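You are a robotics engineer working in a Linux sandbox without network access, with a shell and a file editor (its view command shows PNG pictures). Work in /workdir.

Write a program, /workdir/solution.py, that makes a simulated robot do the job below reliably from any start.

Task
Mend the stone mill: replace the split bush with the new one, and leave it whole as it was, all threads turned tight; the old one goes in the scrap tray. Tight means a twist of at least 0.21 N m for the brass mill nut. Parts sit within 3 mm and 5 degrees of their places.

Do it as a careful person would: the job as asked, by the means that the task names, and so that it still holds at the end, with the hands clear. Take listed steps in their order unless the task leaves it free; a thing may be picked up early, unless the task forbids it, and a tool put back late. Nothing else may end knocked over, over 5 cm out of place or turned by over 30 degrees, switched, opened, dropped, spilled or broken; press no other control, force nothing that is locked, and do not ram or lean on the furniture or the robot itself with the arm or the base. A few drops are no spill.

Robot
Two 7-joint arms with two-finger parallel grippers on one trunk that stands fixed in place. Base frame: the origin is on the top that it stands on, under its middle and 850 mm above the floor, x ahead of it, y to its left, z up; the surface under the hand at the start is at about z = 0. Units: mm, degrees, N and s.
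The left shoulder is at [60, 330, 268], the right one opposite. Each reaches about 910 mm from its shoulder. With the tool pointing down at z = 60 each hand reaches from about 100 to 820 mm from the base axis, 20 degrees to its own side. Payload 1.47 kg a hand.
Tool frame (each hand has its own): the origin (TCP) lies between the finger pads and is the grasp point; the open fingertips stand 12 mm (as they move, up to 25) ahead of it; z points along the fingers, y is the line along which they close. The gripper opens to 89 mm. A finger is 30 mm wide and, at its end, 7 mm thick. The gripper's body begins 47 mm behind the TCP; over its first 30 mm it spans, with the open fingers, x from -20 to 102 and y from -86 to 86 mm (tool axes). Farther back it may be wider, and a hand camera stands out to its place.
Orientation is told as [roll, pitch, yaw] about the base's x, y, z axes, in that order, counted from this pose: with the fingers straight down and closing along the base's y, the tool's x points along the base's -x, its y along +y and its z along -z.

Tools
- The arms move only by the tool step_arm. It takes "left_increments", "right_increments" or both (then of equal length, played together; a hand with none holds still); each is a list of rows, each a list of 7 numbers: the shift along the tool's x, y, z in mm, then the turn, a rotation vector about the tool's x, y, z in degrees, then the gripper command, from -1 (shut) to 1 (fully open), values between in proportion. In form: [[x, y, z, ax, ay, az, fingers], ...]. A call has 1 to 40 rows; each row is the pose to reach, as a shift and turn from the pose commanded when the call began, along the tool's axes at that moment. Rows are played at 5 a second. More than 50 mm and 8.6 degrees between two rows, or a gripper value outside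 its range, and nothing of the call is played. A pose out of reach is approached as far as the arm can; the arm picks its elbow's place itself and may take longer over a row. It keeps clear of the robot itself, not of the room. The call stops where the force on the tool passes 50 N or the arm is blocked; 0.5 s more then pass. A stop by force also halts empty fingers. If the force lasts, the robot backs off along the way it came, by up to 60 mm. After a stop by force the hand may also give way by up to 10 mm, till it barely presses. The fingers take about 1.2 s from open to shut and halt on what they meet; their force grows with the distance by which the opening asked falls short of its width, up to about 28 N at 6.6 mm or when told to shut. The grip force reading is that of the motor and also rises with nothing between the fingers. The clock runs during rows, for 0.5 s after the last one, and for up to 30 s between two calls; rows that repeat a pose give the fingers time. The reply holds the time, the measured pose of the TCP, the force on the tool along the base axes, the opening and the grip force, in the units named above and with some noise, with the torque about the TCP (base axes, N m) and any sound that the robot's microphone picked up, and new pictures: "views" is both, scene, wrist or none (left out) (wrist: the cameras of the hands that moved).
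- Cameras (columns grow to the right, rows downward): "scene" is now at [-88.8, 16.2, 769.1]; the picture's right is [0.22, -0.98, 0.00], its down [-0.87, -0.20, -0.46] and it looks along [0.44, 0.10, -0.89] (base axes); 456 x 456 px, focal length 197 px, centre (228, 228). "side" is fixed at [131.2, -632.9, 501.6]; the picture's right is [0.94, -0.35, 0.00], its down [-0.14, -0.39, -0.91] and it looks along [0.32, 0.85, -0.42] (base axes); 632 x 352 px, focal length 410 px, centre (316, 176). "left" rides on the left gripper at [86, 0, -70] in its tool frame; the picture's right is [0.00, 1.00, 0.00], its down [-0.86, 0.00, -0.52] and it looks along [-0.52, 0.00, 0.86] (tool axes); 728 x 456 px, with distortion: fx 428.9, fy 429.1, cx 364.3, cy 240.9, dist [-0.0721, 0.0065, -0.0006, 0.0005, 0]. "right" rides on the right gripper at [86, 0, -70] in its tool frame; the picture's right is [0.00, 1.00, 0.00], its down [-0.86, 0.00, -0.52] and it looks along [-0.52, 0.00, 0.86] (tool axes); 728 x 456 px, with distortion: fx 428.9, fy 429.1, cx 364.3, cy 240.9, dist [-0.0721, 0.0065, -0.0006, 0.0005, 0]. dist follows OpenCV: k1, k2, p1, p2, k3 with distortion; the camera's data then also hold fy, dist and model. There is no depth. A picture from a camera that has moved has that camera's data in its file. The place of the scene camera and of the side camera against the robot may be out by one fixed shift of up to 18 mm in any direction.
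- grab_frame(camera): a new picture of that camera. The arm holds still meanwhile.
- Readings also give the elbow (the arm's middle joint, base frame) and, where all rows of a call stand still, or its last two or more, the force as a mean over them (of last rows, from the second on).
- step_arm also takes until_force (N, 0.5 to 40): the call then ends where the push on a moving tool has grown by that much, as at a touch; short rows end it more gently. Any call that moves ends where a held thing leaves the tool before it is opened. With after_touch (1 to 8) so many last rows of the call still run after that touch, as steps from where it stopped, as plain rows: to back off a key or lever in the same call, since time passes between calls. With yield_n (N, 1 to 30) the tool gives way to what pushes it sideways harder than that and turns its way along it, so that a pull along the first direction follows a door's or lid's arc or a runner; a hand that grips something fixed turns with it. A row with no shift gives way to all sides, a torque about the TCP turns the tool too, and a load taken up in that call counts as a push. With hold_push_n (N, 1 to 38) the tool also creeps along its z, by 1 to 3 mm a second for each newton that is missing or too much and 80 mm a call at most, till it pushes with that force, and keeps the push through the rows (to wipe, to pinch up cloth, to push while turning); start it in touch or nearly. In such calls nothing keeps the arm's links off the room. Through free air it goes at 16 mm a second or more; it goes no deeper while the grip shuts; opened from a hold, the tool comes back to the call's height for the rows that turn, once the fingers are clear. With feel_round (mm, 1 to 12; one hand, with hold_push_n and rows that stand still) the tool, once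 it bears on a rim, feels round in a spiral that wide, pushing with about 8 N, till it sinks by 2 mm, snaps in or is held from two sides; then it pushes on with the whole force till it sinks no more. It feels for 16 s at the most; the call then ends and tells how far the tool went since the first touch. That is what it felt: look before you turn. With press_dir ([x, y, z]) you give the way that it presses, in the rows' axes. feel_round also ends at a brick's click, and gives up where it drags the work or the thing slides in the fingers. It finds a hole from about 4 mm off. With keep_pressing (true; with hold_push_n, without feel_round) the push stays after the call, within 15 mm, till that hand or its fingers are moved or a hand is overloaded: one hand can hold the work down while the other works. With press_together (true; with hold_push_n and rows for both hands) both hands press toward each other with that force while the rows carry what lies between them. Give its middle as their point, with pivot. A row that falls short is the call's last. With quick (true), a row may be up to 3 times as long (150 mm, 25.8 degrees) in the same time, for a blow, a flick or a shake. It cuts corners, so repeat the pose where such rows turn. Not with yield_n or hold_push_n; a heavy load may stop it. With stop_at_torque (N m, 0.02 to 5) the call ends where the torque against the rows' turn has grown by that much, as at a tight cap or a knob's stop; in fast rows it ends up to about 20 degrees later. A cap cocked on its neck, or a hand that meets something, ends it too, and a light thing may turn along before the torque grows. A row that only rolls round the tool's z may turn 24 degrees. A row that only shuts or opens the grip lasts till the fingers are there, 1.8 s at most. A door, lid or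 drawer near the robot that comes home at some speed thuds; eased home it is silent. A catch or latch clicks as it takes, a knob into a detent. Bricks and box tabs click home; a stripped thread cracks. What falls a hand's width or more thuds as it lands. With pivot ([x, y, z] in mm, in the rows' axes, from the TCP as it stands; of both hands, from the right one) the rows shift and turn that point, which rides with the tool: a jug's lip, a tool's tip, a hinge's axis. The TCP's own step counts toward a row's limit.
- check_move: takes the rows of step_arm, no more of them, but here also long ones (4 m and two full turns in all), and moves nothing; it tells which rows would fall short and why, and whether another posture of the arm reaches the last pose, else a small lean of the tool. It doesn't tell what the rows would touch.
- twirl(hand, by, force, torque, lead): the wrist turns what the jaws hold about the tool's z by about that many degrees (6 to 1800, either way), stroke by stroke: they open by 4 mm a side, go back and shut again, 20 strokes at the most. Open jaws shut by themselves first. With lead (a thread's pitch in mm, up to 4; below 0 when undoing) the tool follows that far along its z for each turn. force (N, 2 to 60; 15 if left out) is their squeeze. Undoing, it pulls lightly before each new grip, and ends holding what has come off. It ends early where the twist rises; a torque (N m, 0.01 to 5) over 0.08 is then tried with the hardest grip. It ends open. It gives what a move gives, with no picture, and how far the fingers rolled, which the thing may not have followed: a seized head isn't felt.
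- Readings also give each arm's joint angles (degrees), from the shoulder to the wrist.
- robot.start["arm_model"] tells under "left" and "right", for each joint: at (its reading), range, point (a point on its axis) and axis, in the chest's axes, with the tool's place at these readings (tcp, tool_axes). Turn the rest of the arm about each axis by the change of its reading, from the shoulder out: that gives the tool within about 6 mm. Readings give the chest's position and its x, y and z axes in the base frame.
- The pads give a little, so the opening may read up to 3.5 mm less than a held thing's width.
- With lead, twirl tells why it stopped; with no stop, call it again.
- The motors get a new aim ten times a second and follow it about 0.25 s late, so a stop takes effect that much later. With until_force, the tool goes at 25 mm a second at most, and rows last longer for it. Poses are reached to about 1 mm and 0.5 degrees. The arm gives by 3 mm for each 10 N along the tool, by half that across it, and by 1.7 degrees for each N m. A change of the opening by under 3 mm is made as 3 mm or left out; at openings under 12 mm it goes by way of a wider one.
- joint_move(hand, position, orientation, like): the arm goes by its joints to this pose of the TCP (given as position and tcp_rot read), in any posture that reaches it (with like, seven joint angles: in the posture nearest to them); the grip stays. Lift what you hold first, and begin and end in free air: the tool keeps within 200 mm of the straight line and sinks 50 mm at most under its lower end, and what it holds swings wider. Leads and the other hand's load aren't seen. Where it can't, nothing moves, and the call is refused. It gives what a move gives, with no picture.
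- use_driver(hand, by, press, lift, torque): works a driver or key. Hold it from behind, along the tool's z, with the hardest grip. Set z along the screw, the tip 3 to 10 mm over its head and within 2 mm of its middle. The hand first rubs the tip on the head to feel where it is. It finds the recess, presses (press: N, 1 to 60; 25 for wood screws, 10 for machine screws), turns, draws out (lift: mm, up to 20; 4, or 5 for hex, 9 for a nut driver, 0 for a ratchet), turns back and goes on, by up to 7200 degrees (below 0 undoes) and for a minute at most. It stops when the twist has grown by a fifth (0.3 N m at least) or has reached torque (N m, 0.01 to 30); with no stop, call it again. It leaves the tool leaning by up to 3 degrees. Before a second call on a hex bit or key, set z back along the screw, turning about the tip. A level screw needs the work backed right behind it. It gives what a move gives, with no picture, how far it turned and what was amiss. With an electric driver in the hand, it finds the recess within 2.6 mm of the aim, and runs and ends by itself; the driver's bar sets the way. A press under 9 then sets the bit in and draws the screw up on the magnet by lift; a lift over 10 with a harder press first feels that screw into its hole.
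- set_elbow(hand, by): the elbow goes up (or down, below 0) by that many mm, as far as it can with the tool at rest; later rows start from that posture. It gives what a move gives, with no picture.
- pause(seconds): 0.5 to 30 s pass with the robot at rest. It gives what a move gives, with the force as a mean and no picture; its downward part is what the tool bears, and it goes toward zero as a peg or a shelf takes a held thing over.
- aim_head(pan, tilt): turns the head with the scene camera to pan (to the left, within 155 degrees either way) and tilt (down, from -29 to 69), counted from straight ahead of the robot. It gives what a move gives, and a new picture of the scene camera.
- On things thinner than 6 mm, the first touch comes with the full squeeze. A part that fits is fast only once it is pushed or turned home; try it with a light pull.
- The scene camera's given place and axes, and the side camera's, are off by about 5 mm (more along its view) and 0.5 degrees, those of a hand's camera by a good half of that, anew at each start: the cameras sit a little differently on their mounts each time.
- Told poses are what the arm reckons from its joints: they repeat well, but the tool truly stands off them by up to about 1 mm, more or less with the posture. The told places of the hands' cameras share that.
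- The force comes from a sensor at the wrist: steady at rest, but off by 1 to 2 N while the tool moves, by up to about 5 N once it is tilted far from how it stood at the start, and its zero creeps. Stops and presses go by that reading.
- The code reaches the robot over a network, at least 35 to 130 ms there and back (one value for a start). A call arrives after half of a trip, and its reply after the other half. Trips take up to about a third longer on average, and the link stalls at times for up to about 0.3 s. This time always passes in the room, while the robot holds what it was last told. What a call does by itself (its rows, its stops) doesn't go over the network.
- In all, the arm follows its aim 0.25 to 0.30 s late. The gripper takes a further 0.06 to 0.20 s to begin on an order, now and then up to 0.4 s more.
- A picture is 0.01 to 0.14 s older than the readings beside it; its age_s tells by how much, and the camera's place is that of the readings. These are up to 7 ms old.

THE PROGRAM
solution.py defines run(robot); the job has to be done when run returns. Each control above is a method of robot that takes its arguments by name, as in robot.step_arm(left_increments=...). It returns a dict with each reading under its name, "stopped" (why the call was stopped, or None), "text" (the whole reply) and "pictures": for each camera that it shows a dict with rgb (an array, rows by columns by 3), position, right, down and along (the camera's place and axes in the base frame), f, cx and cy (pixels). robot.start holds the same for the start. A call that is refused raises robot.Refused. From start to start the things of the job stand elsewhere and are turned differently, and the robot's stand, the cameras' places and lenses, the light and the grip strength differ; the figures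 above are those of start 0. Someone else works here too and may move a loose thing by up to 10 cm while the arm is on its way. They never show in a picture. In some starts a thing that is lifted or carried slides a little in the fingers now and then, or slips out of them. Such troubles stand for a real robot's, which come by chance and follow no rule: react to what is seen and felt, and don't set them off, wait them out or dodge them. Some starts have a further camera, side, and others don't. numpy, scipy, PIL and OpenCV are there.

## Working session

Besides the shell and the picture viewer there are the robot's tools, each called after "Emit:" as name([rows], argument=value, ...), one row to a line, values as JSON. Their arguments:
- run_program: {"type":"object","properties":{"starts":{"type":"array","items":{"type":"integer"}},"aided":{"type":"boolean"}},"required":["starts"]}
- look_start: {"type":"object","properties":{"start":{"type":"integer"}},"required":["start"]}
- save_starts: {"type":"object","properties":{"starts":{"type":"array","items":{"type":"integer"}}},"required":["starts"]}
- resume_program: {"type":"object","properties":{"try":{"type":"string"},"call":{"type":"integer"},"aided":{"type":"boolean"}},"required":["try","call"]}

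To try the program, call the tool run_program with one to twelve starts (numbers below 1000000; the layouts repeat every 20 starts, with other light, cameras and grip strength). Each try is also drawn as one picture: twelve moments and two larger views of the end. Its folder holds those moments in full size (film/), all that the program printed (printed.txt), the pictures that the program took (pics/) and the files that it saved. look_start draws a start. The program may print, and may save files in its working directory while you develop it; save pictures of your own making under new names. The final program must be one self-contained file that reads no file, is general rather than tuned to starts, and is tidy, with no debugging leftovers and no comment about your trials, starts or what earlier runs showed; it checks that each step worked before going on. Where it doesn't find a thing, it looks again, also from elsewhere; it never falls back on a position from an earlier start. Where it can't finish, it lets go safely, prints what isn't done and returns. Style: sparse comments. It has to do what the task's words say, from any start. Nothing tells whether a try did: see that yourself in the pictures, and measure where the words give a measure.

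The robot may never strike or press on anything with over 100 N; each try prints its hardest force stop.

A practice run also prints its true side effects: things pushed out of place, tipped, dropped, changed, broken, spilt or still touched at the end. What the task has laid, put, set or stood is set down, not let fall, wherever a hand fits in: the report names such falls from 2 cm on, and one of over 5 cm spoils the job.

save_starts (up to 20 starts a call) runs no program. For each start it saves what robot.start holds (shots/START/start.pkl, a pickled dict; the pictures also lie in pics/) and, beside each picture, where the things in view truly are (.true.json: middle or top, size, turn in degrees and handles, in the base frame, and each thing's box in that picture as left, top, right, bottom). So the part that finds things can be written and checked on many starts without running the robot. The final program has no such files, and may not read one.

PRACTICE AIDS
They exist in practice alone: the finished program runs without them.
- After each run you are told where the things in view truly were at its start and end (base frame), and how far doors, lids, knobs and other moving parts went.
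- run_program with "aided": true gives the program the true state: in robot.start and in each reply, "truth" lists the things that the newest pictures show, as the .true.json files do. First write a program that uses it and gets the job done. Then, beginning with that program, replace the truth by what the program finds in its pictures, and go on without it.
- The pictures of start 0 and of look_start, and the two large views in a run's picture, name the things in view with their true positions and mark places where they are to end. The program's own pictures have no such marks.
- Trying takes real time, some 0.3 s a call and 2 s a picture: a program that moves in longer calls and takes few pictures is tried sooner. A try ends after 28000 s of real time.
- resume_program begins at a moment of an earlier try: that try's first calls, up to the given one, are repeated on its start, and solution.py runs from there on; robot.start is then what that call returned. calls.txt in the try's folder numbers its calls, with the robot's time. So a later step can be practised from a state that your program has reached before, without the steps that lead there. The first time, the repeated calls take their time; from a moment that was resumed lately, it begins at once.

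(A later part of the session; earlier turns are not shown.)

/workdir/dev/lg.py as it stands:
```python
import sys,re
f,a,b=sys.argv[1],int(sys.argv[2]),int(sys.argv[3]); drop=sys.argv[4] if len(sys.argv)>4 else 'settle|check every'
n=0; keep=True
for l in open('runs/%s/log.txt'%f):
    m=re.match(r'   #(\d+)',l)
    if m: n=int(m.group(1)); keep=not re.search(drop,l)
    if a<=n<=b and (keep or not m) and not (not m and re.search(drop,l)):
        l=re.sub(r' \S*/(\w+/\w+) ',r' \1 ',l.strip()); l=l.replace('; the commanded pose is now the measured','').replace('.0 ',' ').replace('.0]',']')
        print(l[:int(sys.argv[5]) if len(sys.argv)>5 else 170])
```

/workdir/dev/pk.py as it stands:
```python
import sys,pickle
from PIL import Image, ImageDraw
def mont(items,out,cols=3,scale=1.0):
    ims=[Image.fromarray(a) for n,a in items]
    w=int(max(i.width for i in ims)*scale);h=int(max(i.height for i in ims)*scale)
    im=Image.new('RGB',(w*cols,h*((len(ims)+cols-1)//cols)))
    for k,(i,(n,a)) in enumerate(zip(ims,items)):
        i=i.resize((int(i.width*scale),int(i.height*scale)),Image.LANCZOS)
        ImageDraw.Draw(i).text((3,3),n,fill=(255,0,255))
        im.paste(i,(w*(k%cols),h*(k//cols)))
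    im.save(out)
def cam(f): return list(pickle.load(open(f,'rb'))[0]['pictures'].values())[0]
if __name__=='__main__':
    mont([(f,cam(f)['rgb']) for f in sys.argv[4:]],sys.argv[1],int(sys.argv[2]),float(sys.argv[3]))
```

```bash
cd /workdir; cat src/f_job.py; cat dev/debug.py dev/build.sh
```

```text
STROKE = 270.0
TIGHT = 0.29


class Job(Handling):
    def __init__(self, robot):
        super().__init__(robot)
        self.nut_fast = True
        self.thread = 0.0

    def steps(self):
        right, left = self.right, self.left
        return [('find the mill', right, self.find_things),
                ('set up the left camera', left, self.set_up_camera),
                ('set up the right camera', right, self.set_up_camera),
                ('take off the nut', right, self.take_off_nut),
                ('take off the top stone', right, self.take_off_stone),
                ('put the split bush in the scrap tray', right, self.scrap_old_bush),
                ('fit the new bush', left, self.fit_new_bush),
                ('put the top stone back', right, self.fit_stone),
                ('screw the nut on tight', right, self.fit_nut)]

    def find_things(self, _):
        self.rest(self.left)
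        self.rest(self.right)
        for pan, tilt in ((0, 62), (35, 55), (-35, 55), (0, 40)):
            mill = find_mill(View(self.robot.aim_head(pan=pan, tilt=tilt)['pictures']['scene']))
            if mill:
                self.bench = Bench(mill)
                return
        raise Mishap('the mill is not in sight')

    def set_up_camera(self, arm):
        """Look at the seated nut from several sides to learn its place and how the hand's camera sits."""
        bench = self.bench
        self.take_over(arm)
        arm.open(70)
        arm.fix, sightings = np.zeros(6), []
        for wrist, height, aside in ((0, 290, 0), (-90, 215, 60), (-90, 175, 0), (0, 170, 0), (90, 175, 0), (90, 215, -60)):
            nut = bench.at['nut']
            R = hand_axes(arm.facing(nut.shifted(400 * UP)) - wrist)
            self.travel(arm, Pose(nut.at_height(height).p + aside * R[:, 1], R))
            view = arm.look()
            nut = spot_in(view, 'nut', nut, 150)
            if nut:
                sightings += matching(view, 'nut', nut, 0.6)[:1]
                bench.at['nut'] = nut
        if len(sightings) < 4:
            raise Mishap('the nut is not in sight')
        arm.fix, nut, miss = calibrate(sightings, bench.at['nut'])
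        if miss > 1.2:
            raise Mishap('the views of the nut disagree')
        if apart(nut, bench.board) < 35:
            bench.board = Pose(nut.at_height(BOARD).p, bench.board.R)
        for name in ('bed', 'stone', 'old bush', 'nut'):
            bench.at[name] = Pose([*nut.p[:2], bench.at[name].p[2]], bench.board.R)
        views = [view for view, _, _ in sightings]
        bench.at['stone'] = refine(views[:4], 'stone', bench.at['stone'], [0, 0, 0, 0, 0, 30])[0]
        self.stone_axes = bench.at['stone'].R
        nearby = 'new bush' if arm is self.left else 'tray'
        if not self.make_out(views, nearby):
            self.search(arm, nearby)

    def nut_grip(self, arm, wrist, foot):
        """The pose that grips the nut on the spindle, with the wrist at about that roll."""
        axis = self.bench.at['bed'].at_height(foot + GRIP['nut'][2] + GRIP['nut'][3])
        return Pose(axis.p, hand_axes(heading(arm.tool.R[:, 0]) + arm.wrist - wrist))

    def regrip_nut(self, arm, wrist, foot):
        arm.open(GRIP['nut'][1])
        if abs(wrist - arm.wrist) > 3:
            arm.roll(wrist - arm.wrist)
        arm.settle(self.nut_grip(arm, arm.wrist, foot))
        self.untwisted = arm.twist
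        arm.shut()
        if not -5 < arm.gap - GRIP['nut'][0] < 3:
            raise Mishap('the fingers missed the nut')

    def nut_holds(self, arm):
        """Pull lightly: True if the thread holds the nut, and then the hand is back where it was."""
        start = arm.tool
        for rise in (2.5, 2.0):
            arm.step(arm.rows([arm.tool.shifted(rise * UP)] * 3))
            if arm.force[2] < self.unloaded - 3.2:
                arm.step(arm.rows([arm.tool.shifted(-rise * UP)]))
                return True
        return arm.tool.p[2] < start.p[2] + 2

    def unscrew(self, arm):
        tool = self.approach(arm, 'nut')
        foot = NUT_SEAT + self.thread * PITCH / 360
        arm.roll(STROKE / 2 - arm.wrist)
        self.unloaded = arm.force[2]
        self.grip(arm, 'nut', self.nut_grip(arm, arm.wrist, foot))
        if not self.thread:
            self.thread -= arm.roll(-20, rate=2)
        for _ in range(16):
            self.thread -= arm.roll(-STROKE / 2 - arm.wrist, PITCH)
            foot = min(NUT_SEAT + self.thread * PITCH / 360, THREAD_START)
            before = arm.tool
            if not self.nut_holds(arm):
                self.nut_fast = False
                self.bench.at['nut'] = Pose(arm.tool.p - UP * (before.p[2] - foot))
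                self.note_hold(arm, 'nut')
                self.lift(arm)
                return
            self.bench.at['nut'] = self.bench.at['nut'].at_height(foot)
            self.regrip_nut(arm, STROKE / 2, foot)
        raise Mishap('the nut does not come off')

    def clear_away(self, arm, name):
        if name in self.mislaid:
            self.search(arm, name)
        if arm.held or not self.bench.on_board(name):
            self.pick(arm, name)
            self.put_aside(arm)

    def take_off_nut(self, arm):
        if self.nut_fast:
            self.unscrew(arm)
        self.clear_away(arm, 'nut')

    def take_off_stone(self, arm):
        self.clear_away(arm, 'stone')

    def find_tray(self, arm):
        if 'tray' in self.bench.at:
            for pose in self.viewpoints(arm, self.bench.at['tray'].p, 230, (0, 90, -90)):
                self.travel(arm, pose)
                found = spot_in(arm.look(), 'tray', self.bench.at['tray'], 200)
                if found:
                    self.bench.at['tray'] = found
                    return
        self.search(arm, 'tray')

    def scrap_old_bush(self, arm):
        bench = self.bench
        if not arm.held:
            self.find_tray(arm)
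            if 'old bush' in self.mislaid:
                self.search(arm, 'old bush')
            if bench.in_tray(bench.at['old bush']):
                return
        self.pick(arm, 'old bush')
        for attempt in range(3):
            tray = bench.at['tray']
            tool = self.first_in_reach(arm, self.placings(arm, self.upright(Pose(tray.p, arm.load.R)).at_height(TRAY_FLOOR), False))
            if tool is None:
                raise Mishap('the tray is out of reach')
            self.travel(arm, tool.shifted(45 * UP))
            view = arm.look()
            view.hide(SHAPE['old bush'], arm.load, 6)
            found = spot_in(view, 'tray', tray, 200)
            if found is None:
                self.put_aside(arm)
                raise Mishap('the tray is not where it was')
            bench.at['tray'] = found
            if apart(found, tray) < 12 and self.set_down(arm, tool):
                break
        if arm.held or 'old bush' in self.mislaid or not bench.in_tray(bench.at['old bush']):
            raise Mishap('the split bush is not in the tray')

    def over_spindle(self, arm, axes, foot):
        """Bring the held part in line with the spindle, just above its top; gives the part's pose there."""
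        name = arm.held
        part = Pose(self.bench.at['bed'].p, axes).at_height(foot)
        tool = self.first_in_reach(arm, self.placings(arm, part, name == 'stone'))
        if tool is None:
            raise Mishap('the spindle is out of reach')
        axes = (tool * arm.hold).R
        for _ in range(3):
            self.travel(arm, tool)
            view = arm.look()
            self.check_hold(arm, view)
            view.hide(SHAPE[name], arm.load, 4)
            self.follow_mill(view)
            part = Pose(self.bench.at['bed'].p, self.upright(Pose(arm.load.p, arm.load.R if name != 'stone' else axes)).R).at_height(foot)
            tool = part * arm.hold.inverse()
            if np.linalg.norm(arm.tool.p - tool.p) < 5:
                break
        arm.settle(tool)
        return part

    def slide_on(self, arm, name, axes):
        if name in self.mislaid:
            self.search(arm, name)
        if not arm.held and name in self.bench.at and self.seated(name):
            return
        self.pick(arm, name)
        part = self.over_spindle(arm, self.upright(arm.load).R if axes is None else axes, SPINDLE_TOP + 13)
        arm.settle(part.at_height(SPINDLE_TOP + 4) * arm.hold.inverse())
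        for _ in range(3):
            arm.follow([arm.tool.shifted(UP * (BED_TOP - 10 - arm.load.p[2]))], 3, until_force=7 if name == 'stone' else 4)
            if arm.load.p[2] < BED_TOP + 6:
                self.release(arm, part.at_height(BED_TOP))
                if name in self.mislaid:
                    raise Mishap(f'the {name} does not look seated')
                return
            arm.feel_for_hole(8)
        self.lift(arm)
        self.put_aside(arm)
        raise Mishap(f'the {name} does not go onto the spindle')

    def seated(self, name):
        pose = self.bench.at[name]
        return self.bench.on_spindle(pose) and abs(pose.p[2] - BED_TOP) < 3

    def fit_new_bush(self, arm):
        self.take_over(arm)
        self.slide_on(arm, 'new bush', None)

    def fit_stone(self, arm):
        self.take_over(arm)
        self.slide_on(arm, 'stone', self.stone_axes)

    def start_nut(self, arm):
        self.pick(arm, 'nut')
        self.unloaded = arm.force[2]
        self.over_spindle(arm, self.upright(arm.load).R, SPINDLE_TOP + 24)
        arm.roll(-STROKE / 2 - arm.wrist)
        self.over_spindle_here(arm)
        arm.follow([arm.tool.shifted(-16 * UP)], 1.5, until_force=2.5)
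        if arm.load.p[2] > THREAD_START + 2:
            arm.feel_for_hole(6)
        for _ in range(3):
            arm.roll(STROKE / 2 - arm.wrist, PITCH, rate=12, hold_push_n=4, stop_at_torque=0.15)
            if self.nut_holds(arm):
                self.nut_fast, arm.held = True, None
                self.thread -= STROKE
                return
            arm.roll(-STROKE / 2 - arm.wrist)
            arm.follow([arm.tool.shifted(-10 * UP)], 1.5, until_force=2.5)
            arm.feel_for_hole(6)
        self.lift(arm)
        self.put_aside(arm)
        raise Mishap('the nut does not take the thread')

    def over_spindle_here(self, arm):
        part = Pose(self.bench.at['bed'].p, self.upright(arm.load).R).at_height(SPINDLE_TOP + 4)
        arm.settle(part * arm.hold.inverse())

    def run_nut_down(self, arm):
        """Turn the nut until it bears: briskly, and slowly once little thread is left."""
        for _ in range(16):
            foot = NUT_SEAT + max(self.thread - STROKE / 2, 0) * PITCH / 360
            self.bench.at['nut'] = self.bench.at['bed'].at_height(foot)
            self.regrip_nut(arm, -STROKE / 2, foot)
            brisk = self.thread > 2 * STROKE
            for _ in range(1 if brisk else 2):
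                self.thread -= arm.roll(STROKE if brisk else STROKE / 2, PITCH, 22 if brisk else 4, stop_at_torque=0.08)
                if arm.stopped or arm.twist - self.untwisted > 0.08:
                    return
        raise Mishap('the nut does not come down')

    def tighten(self, arm):
        """Turn in small steps up to the twist wanted; the nut may slip round in the fingers on the way."""
        peak = 0.0
        for _ in range(4):
            self.regrip_nut(arm, min(arm.wrist, 60), NUT_SEAT)
            for _ in range(16):
                arm.roll(np.clip(15 * (TIGHT + 0.03 - arm.twist + self.untwisted), 1, 2.5))
                peak = max(peak, arm.twist - self.untwisted)
                if peak >= TIGHT:
                    return
            if peak >= TIGHT - 0.05:
                return
            if peak < 0.1:
                break
        raise Mishap('the nut does not get tight')

    def fit_nut(self, arm):
        if not self.nut_fast:
            self.start_nut(arm)
        self.run_nut_down(arm)
        self.tighten(arm)
        arm.open(GRIP['nut'][1])
        arm.follow([arm.tool.shifted(STANDOFF * UP)], 15)

    def attempt(self, arm, action):
        for _ in range(6):
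            try:
                action(arm)
                return True
            except (Mishap, self.robot.Refused) as mishap:
                print('Trying again:', mishap)
                self.recover(arm)
        return False


def run(robot):
    job = Job(robot)
    steps = job.steps()
    while steps and job.attempt(*steps[0][1:]):
        steps.pop(0)
    for arm in (job.right, job.left):
        if not arm.held:
            job.rest(arm)
    if steps:
        print('Not done:', '; '.join(text for text, _, _ in steps))
    else:
        print('The mill is mended.')


# ---- development wrapper ----
import pickle as _pk, time as _time, traceback as _tb, sys as _sys
_KEY={'brass mill nut':'nut','top millstone':'stone','new bush':'new','split bush':'old','scrap tray':'tray','stone mill bed':'bed'}
_S=dict(seen={},n=0,calls=0,job=None,t=0)
_LOG=open('log.txt','w')
def _p(*a):
    print(*a,file=_LOG,flush=True)
def _f(v,k=1): return '['+' '.join('%.*f'%(k,x) for x in np.ravel(v))+']'
def _ps(P): return 'None' if P is None else '%s h%.0f t%.1f'%(_f(P.p),heading(P.R[:,0]),P.tilt)
def _truth(d):
    t=d.get('truth')
    if not t: return
    if isinstance(t,dict): t=t['things']
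    for x in t:
        k=_KEY.get(x['name'])
        if k:
            v=(x['centre'],x['yaw'],x['tilt'],x['foot_top_z'][0]); o=_S['seen'].get(k)
            if v!=o:
                _S['seen'][k]=v
                _p('        TRUE',k,_f(v[0],0),'yaw',v[1],'tilt',v[2],'foot',v[3])
def _inhand(d,h):
    job=_S['job']; arm=job and getattr(job,h)
    if arm and arm.held:
        k=arm.held.split()[0]; t=_S['seen'].get(k)
        if t and 'truth' in d:
            R=Rotation.from_euler('xyz',d[h+'_tcp_rot'],degrees=True).as_matrix()@np.diag([-1,1,-1]); c=R.T@(np.array(t[0])-d[h+'_position'])
            o=_S.get('ih')
            if o is None or o[0]!=k: _S['ih']=(k,c)
            elif np.linalg.norm(c-o[1])>2.2: _p('        SLID',k,_f(c-o[1]),'tilt',t[2]); _S['ih']=(k,c)
    elif arm: _S['ih']=None
class _Proxy:
    def __init__(s,r): s.r=r; s.start=r.start; s.Refused=r.Refused; _truth(r.start)
    def __getattr__(s,name):
        f=getattr(s.r,name)
        def call(**k):
            who='/'.join(fr.name for fr in _tb.extract_stack()[-6:-1] if fr.name not in('step','attempt','run','w','<lambda>','call'))
            try: d=f(**k)
            except s.Refused as e: _p('REFUSED',name,who,e); raise
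            _S['calls']+=1
            h=k.get('hand') or ('left' if 'left_increments' in k else 'right')
            if name=='check_move': _p('   #%d check'%_S['calls'],d['text'][:110].replace('\n',' '))
            elif name in('grab_frame','aim_head'):
                _S['n']+=1; (cn,c),=[(a,b) for a,b in d['pictures'].items() if a==k.get('camera','scene')]
                _truth(d); job=_S['job']; arm=getattr(job,cn,None)
                c=dict(c); c['rgb']=cv2.imencode('.jpg',np.ascontiguousarray(c['rgb'][...,::-1]),[cv2.IMWRITE_JPEG_QUALITY,97,cv2.IMWRITE_JPEG_SAMPLING_FACTOR,cv2.IMWRITE_JPEG_SAMPLING_FACTOR_444])[1]
                pp=lambda P:None if P is None else (P.p,P.R)
                _pk.dump(dict(pic=c,cam=cn,who=who,seen=dict(_S['seen']),fix=arm.fix if arm else np.zeros(6),tool=arm and pp(arm.tool),gap=arm and arm.gap,held=arm and arm.held,hold=arm and pp(arm.hold),at=job.bench and {a:pp(b) for a,b in job.bench.at.items()}),open('v%03d.pkl'%_S['n'],'wb'))
                _p('   #%d PIC v%03d'%(_S['calls'],_S['n']),cn,who)
            else:
                ex=' | '.join(l for l in d['text'].split('\n') if not l.startswith(('left','right','chest','head','time')))
                o=' '.join('%s=%s'%(a[:5],b) for a,b in k.items() if a in('until_force','hold_push_n','stop_at_torque','feel_round'))
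                _S['t']=d['time']
                _p('   #%d t%.0f'%(_S['calls'],d['time']),h[0],who,o,_f(d[h+'_position']),_f(d[h+'_tcp_rot']),'F',_f(d[h+'_contact_force']),'Tz',d[h+'_torque'][2],'gap',d[h+'_finger_gap'],'q7 %.0f'%d[h+'_joint angles'][6],ex[:170])
                _truth(d); _inhand(d,h)
            return d
        return call
def _wrap(owner,name,show):
    f=getattr(owner,name) if isinstance(owner,type) else owner[name]
    def w(*a,**k):
        r=f(*a,**k); _p('  >',name,show(a,r)); return r
    if isinstance(owner,type): setattr(owner,name,w)
    else: owner[name]=w
_g=globals()
_wrap(_g,'spot_in',lambda a,r:'%s %s'%(a[1],_ps(r)))
_wrap(_g,'triangulate',lambda a,r:'%s %s'%(a[1],_ps(r)))
_wrap(_g,'calibrate',lambda a,r:'%s %s miss %.2f n%d'%(_f(r[0],2),_ps(r[1]),r[2],len(a[0])))
_wrap(View,'rim_centre',lambda a,r:None if r is None else _f(r,2))
_wrap(Handling,'see',lambda a,r:'%s %s'%(a[2],_ps(r)))
_wrap(Handling,'levelled',lambda a,r:_ps(r))
_wrap(Handling,'seen_hold',lambda a,r:'%s seen %s believed %s'%(a[1].held,_ps(r),_ps(a[1].hold)))
_wrap(Handling,'check_hold',lambda a,r:'slide %s'%(r,))
_att=Job.attempt
def _attempt(s,arm,action):
    _S['job']=s; _p('== STEP',action.__name__,arm.hand,_S['calls'])
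    _save(s); return _att(s,arm,action)
def _plain(o):
    if isinstance(o,Pose): return ('POSE',o.p,o.R)
    if isinstance(o,dict): return {k:_plain(v) for k,v in o.items()}
    if isinstance(o,(Arm,Bench)): return ('OBJ',{k:_plain(v) for k,v in vars(o).items() if k!='robot'})
    return o
def _save(s): _pk.dump({k:_plain(v) for k,v in vars(s).items() if k!='robot'},open('state%03d.pkl'%_S['calls'],'wb'))
Job.attempt=_attempt
_print=print
def print(*a,**k):
    if 'file' in k: return _print(*a,**k)
    _print('t%.0f'%_S['t'],*a); _p('!!',*a)
_run=run
def run(robot):
    t0=_time.time()
    try: _run(_Proxy(robot))
    except Exception: _p(_tb.format_exc()); print(_tb.format_exc()[-400:])
    print('real %.0f calls %d pics %d'%(_time.time()-t0,_S['calls'],_S['n']))
#!/bin/sh
cd /workdir; cat src/[a-f]_*.py > dev/prog.py
if [ "$1" = final ]; then cp dev/prog.py solution.py; elif [ -n "$1" ]; then cat dev/prog.py dev/debug.py $2 > solution.py; fi
```

```bash
cd /workdir; cat dev/h1.py; cat dev/data.py; grep -n "SLID\|!!" runs/007_start*/log.txt runs/006_start*/log.txt | cut -c1-170
```

```text
from data import *
items=[]
for run in sys.argv[1:]:
  for f in sorted(glob.glob('runs/%s/v*.pkl'%run)):
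    if meta(f)['held']:
        v=lv(f); P=v.tool*v.hold; k=v.held
        g=(255*(v.rgb/255.)**.6).astype(np.uint8); v.rgb=g
        it=[(v.draw(SHAPE[x],P),(0,255,0)) for x in (('crank','bore') if k=='stone' else (k,))]
        im=paint(v,it); items.append((v.name+' '+v.who.split('/')[-2],im[:,244:484]))
mont(items,'v1.png',len(items)//len(sys.argv[1:]),0.62)
import sys,glob,pickle,numpy as np,cv2
sys.path.insert(0,'/workdir/src'); sys.path.insert(0,'/workdir/dev')
from prog import *
from pk import mont
def load(f,fix=np.zeros(6)):
    d,p,R,seen,gap=pickle.load(open(f,'rb')); (cn,c),=d['pictures'].items()
    v=View(c,fix,Pose(p,R),gap) if cn in('left','right') else View(c)
    v.cn,v.seen,v.rgb,v.name=cn,seen,c['rgb'],f.split('/')[-1][:-4]; return v
def paint(v,items,pts=()):
    im=v.rgb.copy()
    for m,col in items:
        cs=cv2.findContours(m.astype(np.uint8),cv2.RETR_LIST,cv2.CHAIN_APPROX_NONE)[0]; cv2.drawContours(im,cs,-1,col,1)
    return im
def lv(f):
    d=pickle.load(open(f,'rb')); c=dict(d['pic']); c['rgb']=cv2.imdecode(c['rgb'],1)[...,::-1].copy()
    v=View(c,d['fix'],Pose(*d['tool']),d['gap']) if d['tool'] else View(c)
    v.rgb,v.seen,v.who,v.held,v.gap=c['rgb'],d['seen'],d['who'],d['held'],d['gap']; v.hold=d['hold'] and Pose(*d['hold'])
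    v.at=d['at'] and {k:Pose(*p) for k,p in d['at'].items()}; v.name=f.split('/')[-2].replace('start','')+'/'+f.split('/')[-1][:-4]; v.cn=d['cam']
    return v
def meta(f): return pickle.load(open(f,'rb'))
def ps(P): return 'None' if P is None else '%s h%.0f t%.1f'%(P.p.round(1),heading(P.R[:,0]),P.tilt)
runs/007_start10/log.txt:202:        SLID stone [-2.1 -2.0 52.3] tilt 0
runs/007_start10/log.txt:203:!! Trying again: the stone slipped out of the fingers
runs/007_start10/log.txt:502:!! Trying again: the nut does not get tight
runs/007_start10/log.txt:559:!! The mill is mended.
runs/007_start10/log.txt:560:!! real 1619 calls 347 pics 45
runs/007_start11/log.txt:464:!! The mill is mended.
runs/007_start11/log.txt:465:!! real 1432 calls 298 pics 40
runs/007_start12/log.txt:256:!! Trying again: the tray is out of reach
runs/007_start12/log.txt:264:!! Trying again: the tray is out of reach
runs/007_start12/log.txt:272:!! Trying again: the tray is out of reach
runs/007_start12/log.txt:280:!! Trying again: the tray is out of reach
runs/007_start12/log.txt:288:!! Trying again: the tray is out of reach
runs/007_start12/log.txt:296:!! Trying again: the tray is out of reach
runs/007_start12/log.txt:297:!! Not done: put the split bush in the scrap tray; fit the new bush; put the top stone back; screw the nut on tight
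runs/007_start12/log.txt:298:!! real 760 calls 203 pics 26
runs/007_start3/log.txt:466:!! The mill is mended.
runs/007_start3/log.txt:467:!! real 1336 calls 295 pics 38
runs/007_start4/log.txt:486:!! The mill is mended.
runs/007_start4/log.txt:487:!! real 1459 calls 306 pics 41
runs/007_start5/log.txt:470:!! The mill is mended.
runs/007_start5/log.txt:471:!! real 1416 calls 299 pics 40
runs/007_start6/log.txt:387:        SLID nut [0.4 2.2 0.2] tilt 0
runs/007_start6/log.txt:481:!! The mill is mended.
runs/007_start6/log.txt:482:!! real 1407 calls 300 pics 40
runs/007_start7/log.txt:461:!! The mill is mended.
runs/007_start7/log.txt:462:!! real 1426 calls 292 pics 38
runs/007_start8/log.txt:461:!! The mill is mended.
runs/007_start8/log.txt:462:!! real 1343 calls 295 pics 40
runs/007_start9/log.txt:279:        SLID new [-8.7 0.1 12.3] tilt 26
runs/007_start9/log.txt:300:        SLID new [-1.8 -0.0 -1.4] tilt 32
runs/007_start9/log.txt:306:        SLID new [-2.6 -0.4 -4.9] tilt 56
runs/007_start9/log.txt:327:!! Trying again: the new bush does not go onto the spindle
runs/007_start9/log.txt:340:!! Trying again: the left hand cannot get at the new bush
runs/007_start9/log.txt:342:!! Trying again: the left hand cannot get at the new bush
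runs/007_start9/log.txt:344:!! Trying again: the left hand cannot get at the new bush
runs/007_start9/log.txt:346:!! Trying again: the left hand cannot get at the new bush
runs/007_start9/log.txt:348:!! Trying again: the left hand cannot get at the new bush
runs/007_start9/log.txt:352:!! Not done: fit the new bush; put the top stone back; screw the nut on tight
runs/007_start9/log.txt:353:!! real 1066 calls 211 pics 34
runs/006_start0/log.txt:514:!! The mill is mended.
runs/006_start0/log.txt:515:!! real 1410 calls 341 pics 38
runs/006_start1/log.txt:529:!! The mill is mended.
runs/006_start1/log.txt:530:!! real 1463 calls 351 pics 38
runs/006_start19/log.txt:529:!! The mill is mended.
runs/006_start19/log.txt:530:!! real 1599 calls 352 pics 38
runs/006_start2/log.txt:518:!! The mill is mended.
runs/006_start2/log.txt:519:!! real 1416 calls 340 pics 38
```

```bash
cd /workdir; for s in 3 4 5 6 7 8 9 10 11 12; do echo start $s; grep "TRUE \(tray\|bed\|new\)" runs/007_start$s/log.txt | awk '{k=$2; c[k]++; if (c[k]<=3) print}' | cut -c1-90; done
```

```text
start 3
        TRUE bed [305 69 68] yaw -99.0 tilt 0 foot 8.0
        TRUE new [268 365 36] yaw -99.0 tilt 0 foot 8.0
        TRUE tray [271 -154 21] yaw -99.0 tilt 0 foot 8.0
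        TRUE tray [271 -155 21] yaw -99.0 tilt 0 foot 8.0
        TRUE new [268 365 36] yaw -98.0 tilt 0 foot 8.0
        TRUE new [268 365 38] yaw -98.0 tilt 0 foot 10.0
        TRUE bed [305 68 68] yaw -99.0 tilt 0 foot 8.0
        TRUE bed [306 68 68] yaw -99.0 tilt 0 foot 8.0
start 4
        TRUE bed [246 -30 68] yaw -89.0 tilt 0 foot 8.0
        TRUE new [160 255 36] yaw -89.0 tilt 0 foot 8.0
        TRUE tray [252 -256 21] yaw -89.0 tilt 0 foot 8.0
        TRUE bed [246 -29 68] yaw -89.0 tilt 0 foot 8.0
        TRUE new [159 255 36] yaw -89.0 tilt 0 foot 8.0
        TRUE tray [252 -255 21] yaw -89.0 tilt 0 foot 8.0
        TRUE new [159 256 36] yaw -89.0 tilt 0 foot 8.0
        TRUE tray [251 -255 21] yaw -89.0 tilt 0 foot 8.0
        TRUE bed [245 -29 68] yaw -89.0 tilt 0 foot 8.0
start 5
        TRUE bed [276 -4 68] yaw -91.0 tilt 0 foot 8.0
        TRUE new [201 284 36] yaw -91.0 tilt 0 foot 8.0
        TRUE tray [272 -230 21] yaw -91.0 tilt 0 foot 8.0
        TRUE bed [276 -5 68] yaw -91.0 tilt 0 foot 8.0
        TRUE bed [277 -5 68] yaw -91.0 tilt 0 foot 8.0
        TRUE new [202 284 40] yaw -91.0 tilt 0 foot 12.0
        TRUE new [201 284 49] yaw -91.0 tilt 0 foot 21.0
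        TRUE tray [273 -230 21] yaw -91.0 tilt 0 foot 8.0
start 6
        TRUE bed [286 82 68] yaw -93.0 tilt 0 foot 8.0
        TRUE new [222 373 36] yaw -93.0 tilt 0 foot 8.0
        TRUE tray [273 -144 21] yaw -93.0 tilt 0 foot 8.0
        TRUE new [222 372 36] yaw -94.0 tilt 0 foot 8.0
        TRUE new [222 372 39] yaw -94.0 tilt 0 foot 11.0
        TRUE bed [286 81 68] yaw -93.0 tilt 0 foot 8.0
        TRUE bed [285 81 68] yaw -93.0 tilt 0 foot 8.0
start 7
        TRUE bed [285 -30 68] yaw -92.0 tilt 0 foot 8.0
        TRUE new [214 260 36] yaw -92.0 tilt 0 foot 8.0
        TRUE tray [277 -255 21] yaw -92.0 tilt 0 foot 8.0
        TRUE tray [277 -256 21] yaw -92.0 tilt 0 foot 8.0
        TRUE new [214 259 36] yaw -92.0 tilt 0 foot 8.0
        TRUE bed [285 -31 68] yaw -92.0 tilt 0 foot 8.0
        TRUE tray [278 -256 21] yaw -92.0 tilt 0 foot 8.0
        TRUE new [215 261 36] yaw -91.0 tilt 0 foot 8.0
start 8
        TRUE bed [262 -54 68] yaw -88.0 tilt 0 foot 8.0
        TRUE new [172 230 36] yaw -88.0 tilt 0 foot 8.0
        TRUE tray [270 -280 21] yaw -88.0 tilt 0 foot 8.0
        TRUE new [171 229 36] yaw -88.0 tilt 0 foot 8.0
        TRUE new [171 229 39] yaw -88.0 tilt 0 foot 11.0
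        TRUE bed [261 -54 68] yaw -88.0 tilt 0 foot 8.0
start 9
        TRUE bed [318 81 68] yaw -91.0 tilt 0 foot 8.0
        TRUE new [241 369 36] yaw -91.0 tilt 0 foot 8.0
        TRUE tray [315 -145 21] yaw -91.0 tilt 0 foot 8.0
        TRUE bed [318 82 68] yaw -91.0 tilt 0 foot 8.0
        TRUE tray [316 -144 21] yaw -91.0 tilt 0 foot 8.0
        TRUE tray [315 -144 21] yaw -91.0 tilt 0 foot 8.0
        TRUE new [241 370 36] yaw -91.0 tilt 0 foot 8.0
        TRUE new [241 370 36] yaw -97.0 tilt 0 foot 8.0
        TRUE bed [319 82 68] yaw -91.0 tilt 0 foot 8.0
start 10
        TRUE bed [260 -10 68] yaw -88.0 tilt 0 foot 8.0
        TRUE new [172 274 36] yaw -88.0 tilt 0 foot 8.0
        TRUE tray [267 -236 21] yaw -88.0 tilt 0 foot 8.0
        TRUE bed [261 -10 68] yaw -88.0 tilt 0 foot 8.0
        TRUE tray [268 -236 21] yaw -88.0 tilt 0 foot 8.0
        TRUE tray [267 -236 21] yaw -88.0 tilt 0 foot 8.0
        TRUE new [207 225 36] yaw -89.0 tilt 0 foot 8.0
        TRUE new [207 226 36] yaw -89.0 tilt 0 foot 8.0
        TRUE bed [262 -10 68] yaw -88.0 tilt 0 foot 8.0
start 11
        TRUE bed [254 -29 68] yaw -88.0 tilt 0 foot 8.0
        TRUE new [166 255 36] yaw -88.0 tilt 0 foot 8.0
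        TRUE tray [261 -255 21] yaw -88.0 tilt 0 foot 8.0
        TRUE bed [254 -30 68] yaw -88.0 tilt 0 foot 8.0
        TRUE tray [261 -256 21] yaw -88.0 tilt 0 foot 8.0
        TRUE new [165 255 36] yaw -88.0 tilt 0 foot 8.0
        TRUE new [165 255 36] yaw -89.0 tilt 0 foot 8.0
        TRUE bed [253 -30 68] yaw -88.0 tilt 0 foot 8.0
start 12
        TRUE bed [261 -168 68] yaw -92.0 tilt 0 foot 8.0
        TRUE new [192 122 36] yaw -92.0 tilt 0 foot 8.0
        TRUE tray [253 -394 21] yaw -92.0 tilt 0 foot 8.0
        TRUE bed [262 -168 68] yaw -92.0 tilt 0 foot 8.0
        TRUE tray [254 -394 21] yaw -92.0 tilt 0 foot 8.0
```

```bash
cd /workdir; python3 dev/lg.py 007_start9 262 330 "check" 200 | cut -c1-230; python3 dev/h1.py 007_start9
```

```text
(no output)
```

View /workdir/v1.png

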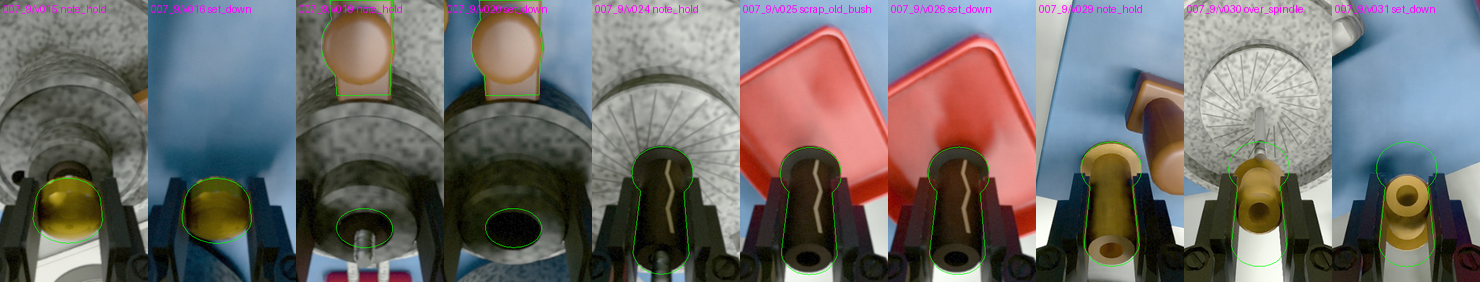

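```bash
cd /workdir; sed -n 255,330p runs/007_start9/log.txt | grep -v "check Checked\|TRUE \(bed\|tray\|old\|nut\|stone\)" | cut -c1-210
```

```text
   #160 t272 r fit_new_bush/take_over/rest/follow  [316.7 -143.7 430.2] [-0.1 0.1 -119.9] F [0.0 -0.2 -0.4] Tz 0.01 gap 41.6 q7 -52 
   #161 t275 r fit_new_bush/take_over/rest/follow  [330.1 -599.8 429.2] [0.0 0.2 -149.9] F [0.1 -0.4 -0.4] Tz -0.01 gap 41.6 q7 -75 
   #162 t277 l fit_new_bush/take_over/follow  [317.8 249.0 427.2] [-0.4 0.1 162.5] F [0.2 0.2 -0.2] Tz -0.01 gap 70.0 q7 -35 
   #163 check every row is in reach
   #164 t278 l slide_on/pick/approach/open  [317.8 249.4 427.2] [-0.3 0.1 162.5] F [0.3 0.0 -0.1] Tz 0.0 gap 42.0 q7 -35 
   #165 t282 l pick/approach/travel/follow  [237.9 369.6 111.7] [0.0 -0.4 -163.7] F [0.4 -0.1 0.1] Tz 0.0 gap 42.0 q7 -18 
   #166 PIC v028 left fit_new_bush/slide_on/pick/approach/look
  > spot_in new bush [239.0 369.9 8.0] h-89 t0.0
  > see new bush [239.0 369.9 8.0] h-89 t0.0
   #167 t283 l pick/grip/settle/follow  [238.8 369.5 111.4] [0.2 0.1 -163.7] F [0.2 0.1 0.0] Tz -0.01 gap 42.0 q7 -19 
   #168 t287 l slide_on/pick/grip/follow until=5 [238.7 369.9 55.2] [0.1 -0.1 -163.8] F [0.3 0.0 -0.1] Tz 0.0 gap 42.0 q7 39 
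   #169 t288 l slide_on/pick/grip/shut  [238.7 369.8 55.2] [0.1 -0.1 -163.8] F [0.3 0.1 0.2] Tz 0.0 gap 20.9 q7 39 
        TRUE new [241 370 36] yaw -97.0 tilt 0 foot 8.0
   #170 PIC v029 left fit_new_bush/slide_on/pick/note_hold/look
  > seen_hold new bush seen [9.0 0.0 44.8] h104 t164.4 believed [0.4 0.0 47.2] h105 t179.9
   #171 t290 l slide_on/pick/lift/follow  [238.3 369.8 58.7] [0.1 -0.1 -163.8] F [0.4 -0.4 -0.2] Tz -0.01 gap 20.9 q7 38 
        TRUE new [241 370 39] yaw -97.0 tilt 0 foot 11.0
   #172 t291 l slide_on/pick/lift/follow until=12 [238.6 369.7 69.4] [0.1 -0.1 -163.8] F [0.4 -0.2 -0.3] Tz 0.0 gap 20.9 q7 38 
        TRUE new [241 370 50] yaw -97.0 tilt 0 foot 22.0
   #173 check every row is in reach
   #174 t298 l slide_on/over_spindle/travel/follow  [318.3 101.2 186.9] [0.1 -0.6 166.3] F [-2.3 0.9 -1.1] Tz -0.01 gap 20.5 q7 44 
        TRUE new [312 102 155] yaw -124.0 tilt 26 foot 120.0
        SLID new [-8.7 0.1 12.3] tilt 26
   #175 PIC v030 left fit_new_bush/slide_on/over_spindle/look
  > seen_hold new bush seen [-13.3 -0.0 48.4] h103 t150.0 believed [0.4 0.0 47.2] h105 t179.9
  > check_hold slide 21.66418085862823
  > rim_centre [317.39 100.60]
   #176 t299 l slide_on/over_spindle/settle/follow  [318.0 100.8 187.8] [-0.1 -0.1 166.3] F [-1.4 -0.1 -0.9] Tz -0.01 gap 20.5 q7 44 
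        TRUE new [312 102 156] yaw -124.0 tilt 26 foot 121.0
   #177 t300 l slide_on/over_spindle/settle/follow  [318.0 100.9 187.9] [-0.1 -0.1 166.3] F [-1.4 -0.4 -0.6] Tz 0.0 gap 20.5 q7 44 
   #178 t301 l slide_on/over_spindle/settle/follow  [318.1 100.9 187.9] [-0.1 -0.1 166.3] F [-1.1 -0.2 -0.5] Tz 0.0 gap 20.5 q7 44 
   #179 t302 l fit_new_bush/slide_on/settle/follow  [316.7 100.9 179.8] [-0.2 0.0 166.3] F [0.2 -0.1 -0.3] Tz 0.0 gap 20.5 q7 44 
        TRUE new [311 102 147] yaw -124.0 tilt 26 foot 113.0
   #180 t304 l fit_new_bush/slide_on/follow until=4 [316.4 100.9 173.3] [-0.1 -0.1 166.3] F [-1.6 -0.5 0.3] Tz 0.01 gap 20.5 q7 44 stopped in row 4 (left hand): the force on the tool changed by as much as was a
        TRUE new [310 102 141] yaw -124.0 tilt 26 foot 106.0
   #181 t312 l fit_new_bush/slide_on/feel_for_hole hold_=8 feel_=4 [300.7 106.2 124.6] [-2.4 2.4 165.9] F [0.3 -0.2 0.6] Tz -0.01 gap 20.5 q7 48 the left tool went since the first touch: [-15.7, 5.5, -48.3] | s
        TRUE new [296 108 92] yaw -124.0 tilt 24 foot 58.0
   #182 t313 l fit_new_bush/slide_on/follow until=4 [300.8 106.2 124.6] [-2.4 2.4 165.9] F [0.3 -0.3 -0.3] Tz -0.01 gap 20.5 q7 48 stopped in row 2 (left hand): the force on the tool changed by as much as was a
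   #183 t326 l fit_new_bush/slide_on/feel_for_hole hold_=8 feel_=4 [296.3 112.2 122.9] [-1.6 2.3 166.2] F [-2.8 -3.6 8.3] Tz 0.02 gap 20.5 q7 47 the left tool went since the first touch: [-4.6, 6.4, -1.7]
        TRUE new [290 114 92] yaw -123.0 tilt 32 foot 57.0
        SLID new [-1.8 -0.0 -1.4] tilt 32
   #184 t327 l fit_new_bush/slide_on/follow until=4 [295.9 114.4 122.6] [-2.0 2.3 166.2] F [-0.1 -0.7 0.6] Tz 0.0 gap 20.5 q7 47 stopped in row 2 (left hand): the force on the tool changed by as much as was ask
        TRUE new [290 116 92] yaw -123.0 tilt 33 foot 57.0
   #185 t345 l fit_new_bush/slide_on/feel_for_hole hold_=8 feel_=4 [301.1 116.0 115.0] [-2.6 1.9 167.5] F [-2.4 1.3 5.8] Tz -0.02 gap 20.5 q7 46 the left tool went since the first touch: [5.1, 1.5, -7.7]
        TRUE new [292 119 89] yaw -116.0 tilt 56 foot 55.0
        SLID new [-2.6 -0.4 -4.9] tilt 56
   #186 t346 l fit_new_bush/slide_on/lift/follow  [301.4 115.7 116.2] [-2.6 2.4 167.6] F [-0.3 0.1 -0.5] Tz 0.0 gap 20.5 q7 47 
        TRUE new [292 118 90] yaw -116.0 tilt 55 foot 56.0
   #187 t347 l fit_new_bush/slide_on/lift/follow until=12 [301.4 116.0 129.5] [-2.4 2.0 167.6] F [0.3 -0.4 -0.5] Tz 0.0 gap 20.5 q7 47 
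        TRUE new [292 119 104] yaw -115.0 tilt 56 foot 70.0
   #188 check every row is in reach
   #189 t353 l put_aside/set_down/travel/follow  [226.6 -18.7 69.0] [-0.2 -0.1 152.7] F [0.2 -0.2 0.0] Tz 0.0 gap 20.5 q7 37 
        TRUE new [217 -14 43] yaw -130.0 tilt 58 foot 9.0
   #190 PIC v031 left fit_new_bush/slide_on/put_aside/set_down/look
  > seen_hold new bush seen [-63.8 0.0 103.9] h105 t179.0 believed [0.4 0.0 47.2] h105 t179.9
  > check_hold slide 92.49603632083883
   #191 t355 l slide_on/put_aside/set_down/follow until=4 [227.0 -20.7 62.5] [0.1 -0.2 152.3] F [0.5 -0.2 -0.2] Tz 0.0 gap 20.5 q7 35 
        TRUE new [217 -16 37] yaw -130.0 tilt 58 foot 3.0
   #192 t356 l slide_on/put_aside/set_down/follow until=2.5 [227.2 -20.6 61.6] [0.1 -0.3 152.3] F [0.5 0.1 0.4] Tz -0.01 gap 20.5 q7 35 stopped in row 3 (left hand): the force on the tool changed by as much as 
        TRUE new [217 -16 36] yaw -130.0 tilt 58 foot 2.0
   #193 t357 l put_aside/set_down/release/open  [227.2 -20.6 61.6] [0.1 -0.3 152.3] F [0.5 -0.3 0.1] Tz 0.0 gap 41.6 q7 35 
        TRUE new [221 -16 18] yaw -109.0 tilt 90 foot -4.0
   #194 t359 l put_aside/set_down/release/follow  [228.0 -20.1 117.0] [0.1 -0.2 152.3] F [0.1 -0.4 -0.2] Tz -0.01 gap 41.6 q7 39 
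   #195 PIC v032 left slide_on/put_aside/set_down/release/look
  > spot_in new bush None
  > see new bush None
!! Trying again: the new bush does not go onto the spindle
   #196 t361 l _attempt/recover/open  [228.0 -20.1 116.8] [0.1 -0.2 152.3] F [0.1 -0.4 -0.2] Tz 0.0 gap 57.6 q7 39 
   #197 t362 l _attempt/recover/follow  [228.1 -20.4 177.1] [0.1 -0.2 152.3] F [0.1 -0.3 -0.4] Tz 0.0 gap 57.6 q7 41 
   #198 t364 l fit_new_bush/slide_on/search/open  [228.0 -20.4 177.0] [0.1 -0.2 152.3] F [0.1 -0.3 -0.4] Tz 0.0 gap 84.7 q7 41 
```

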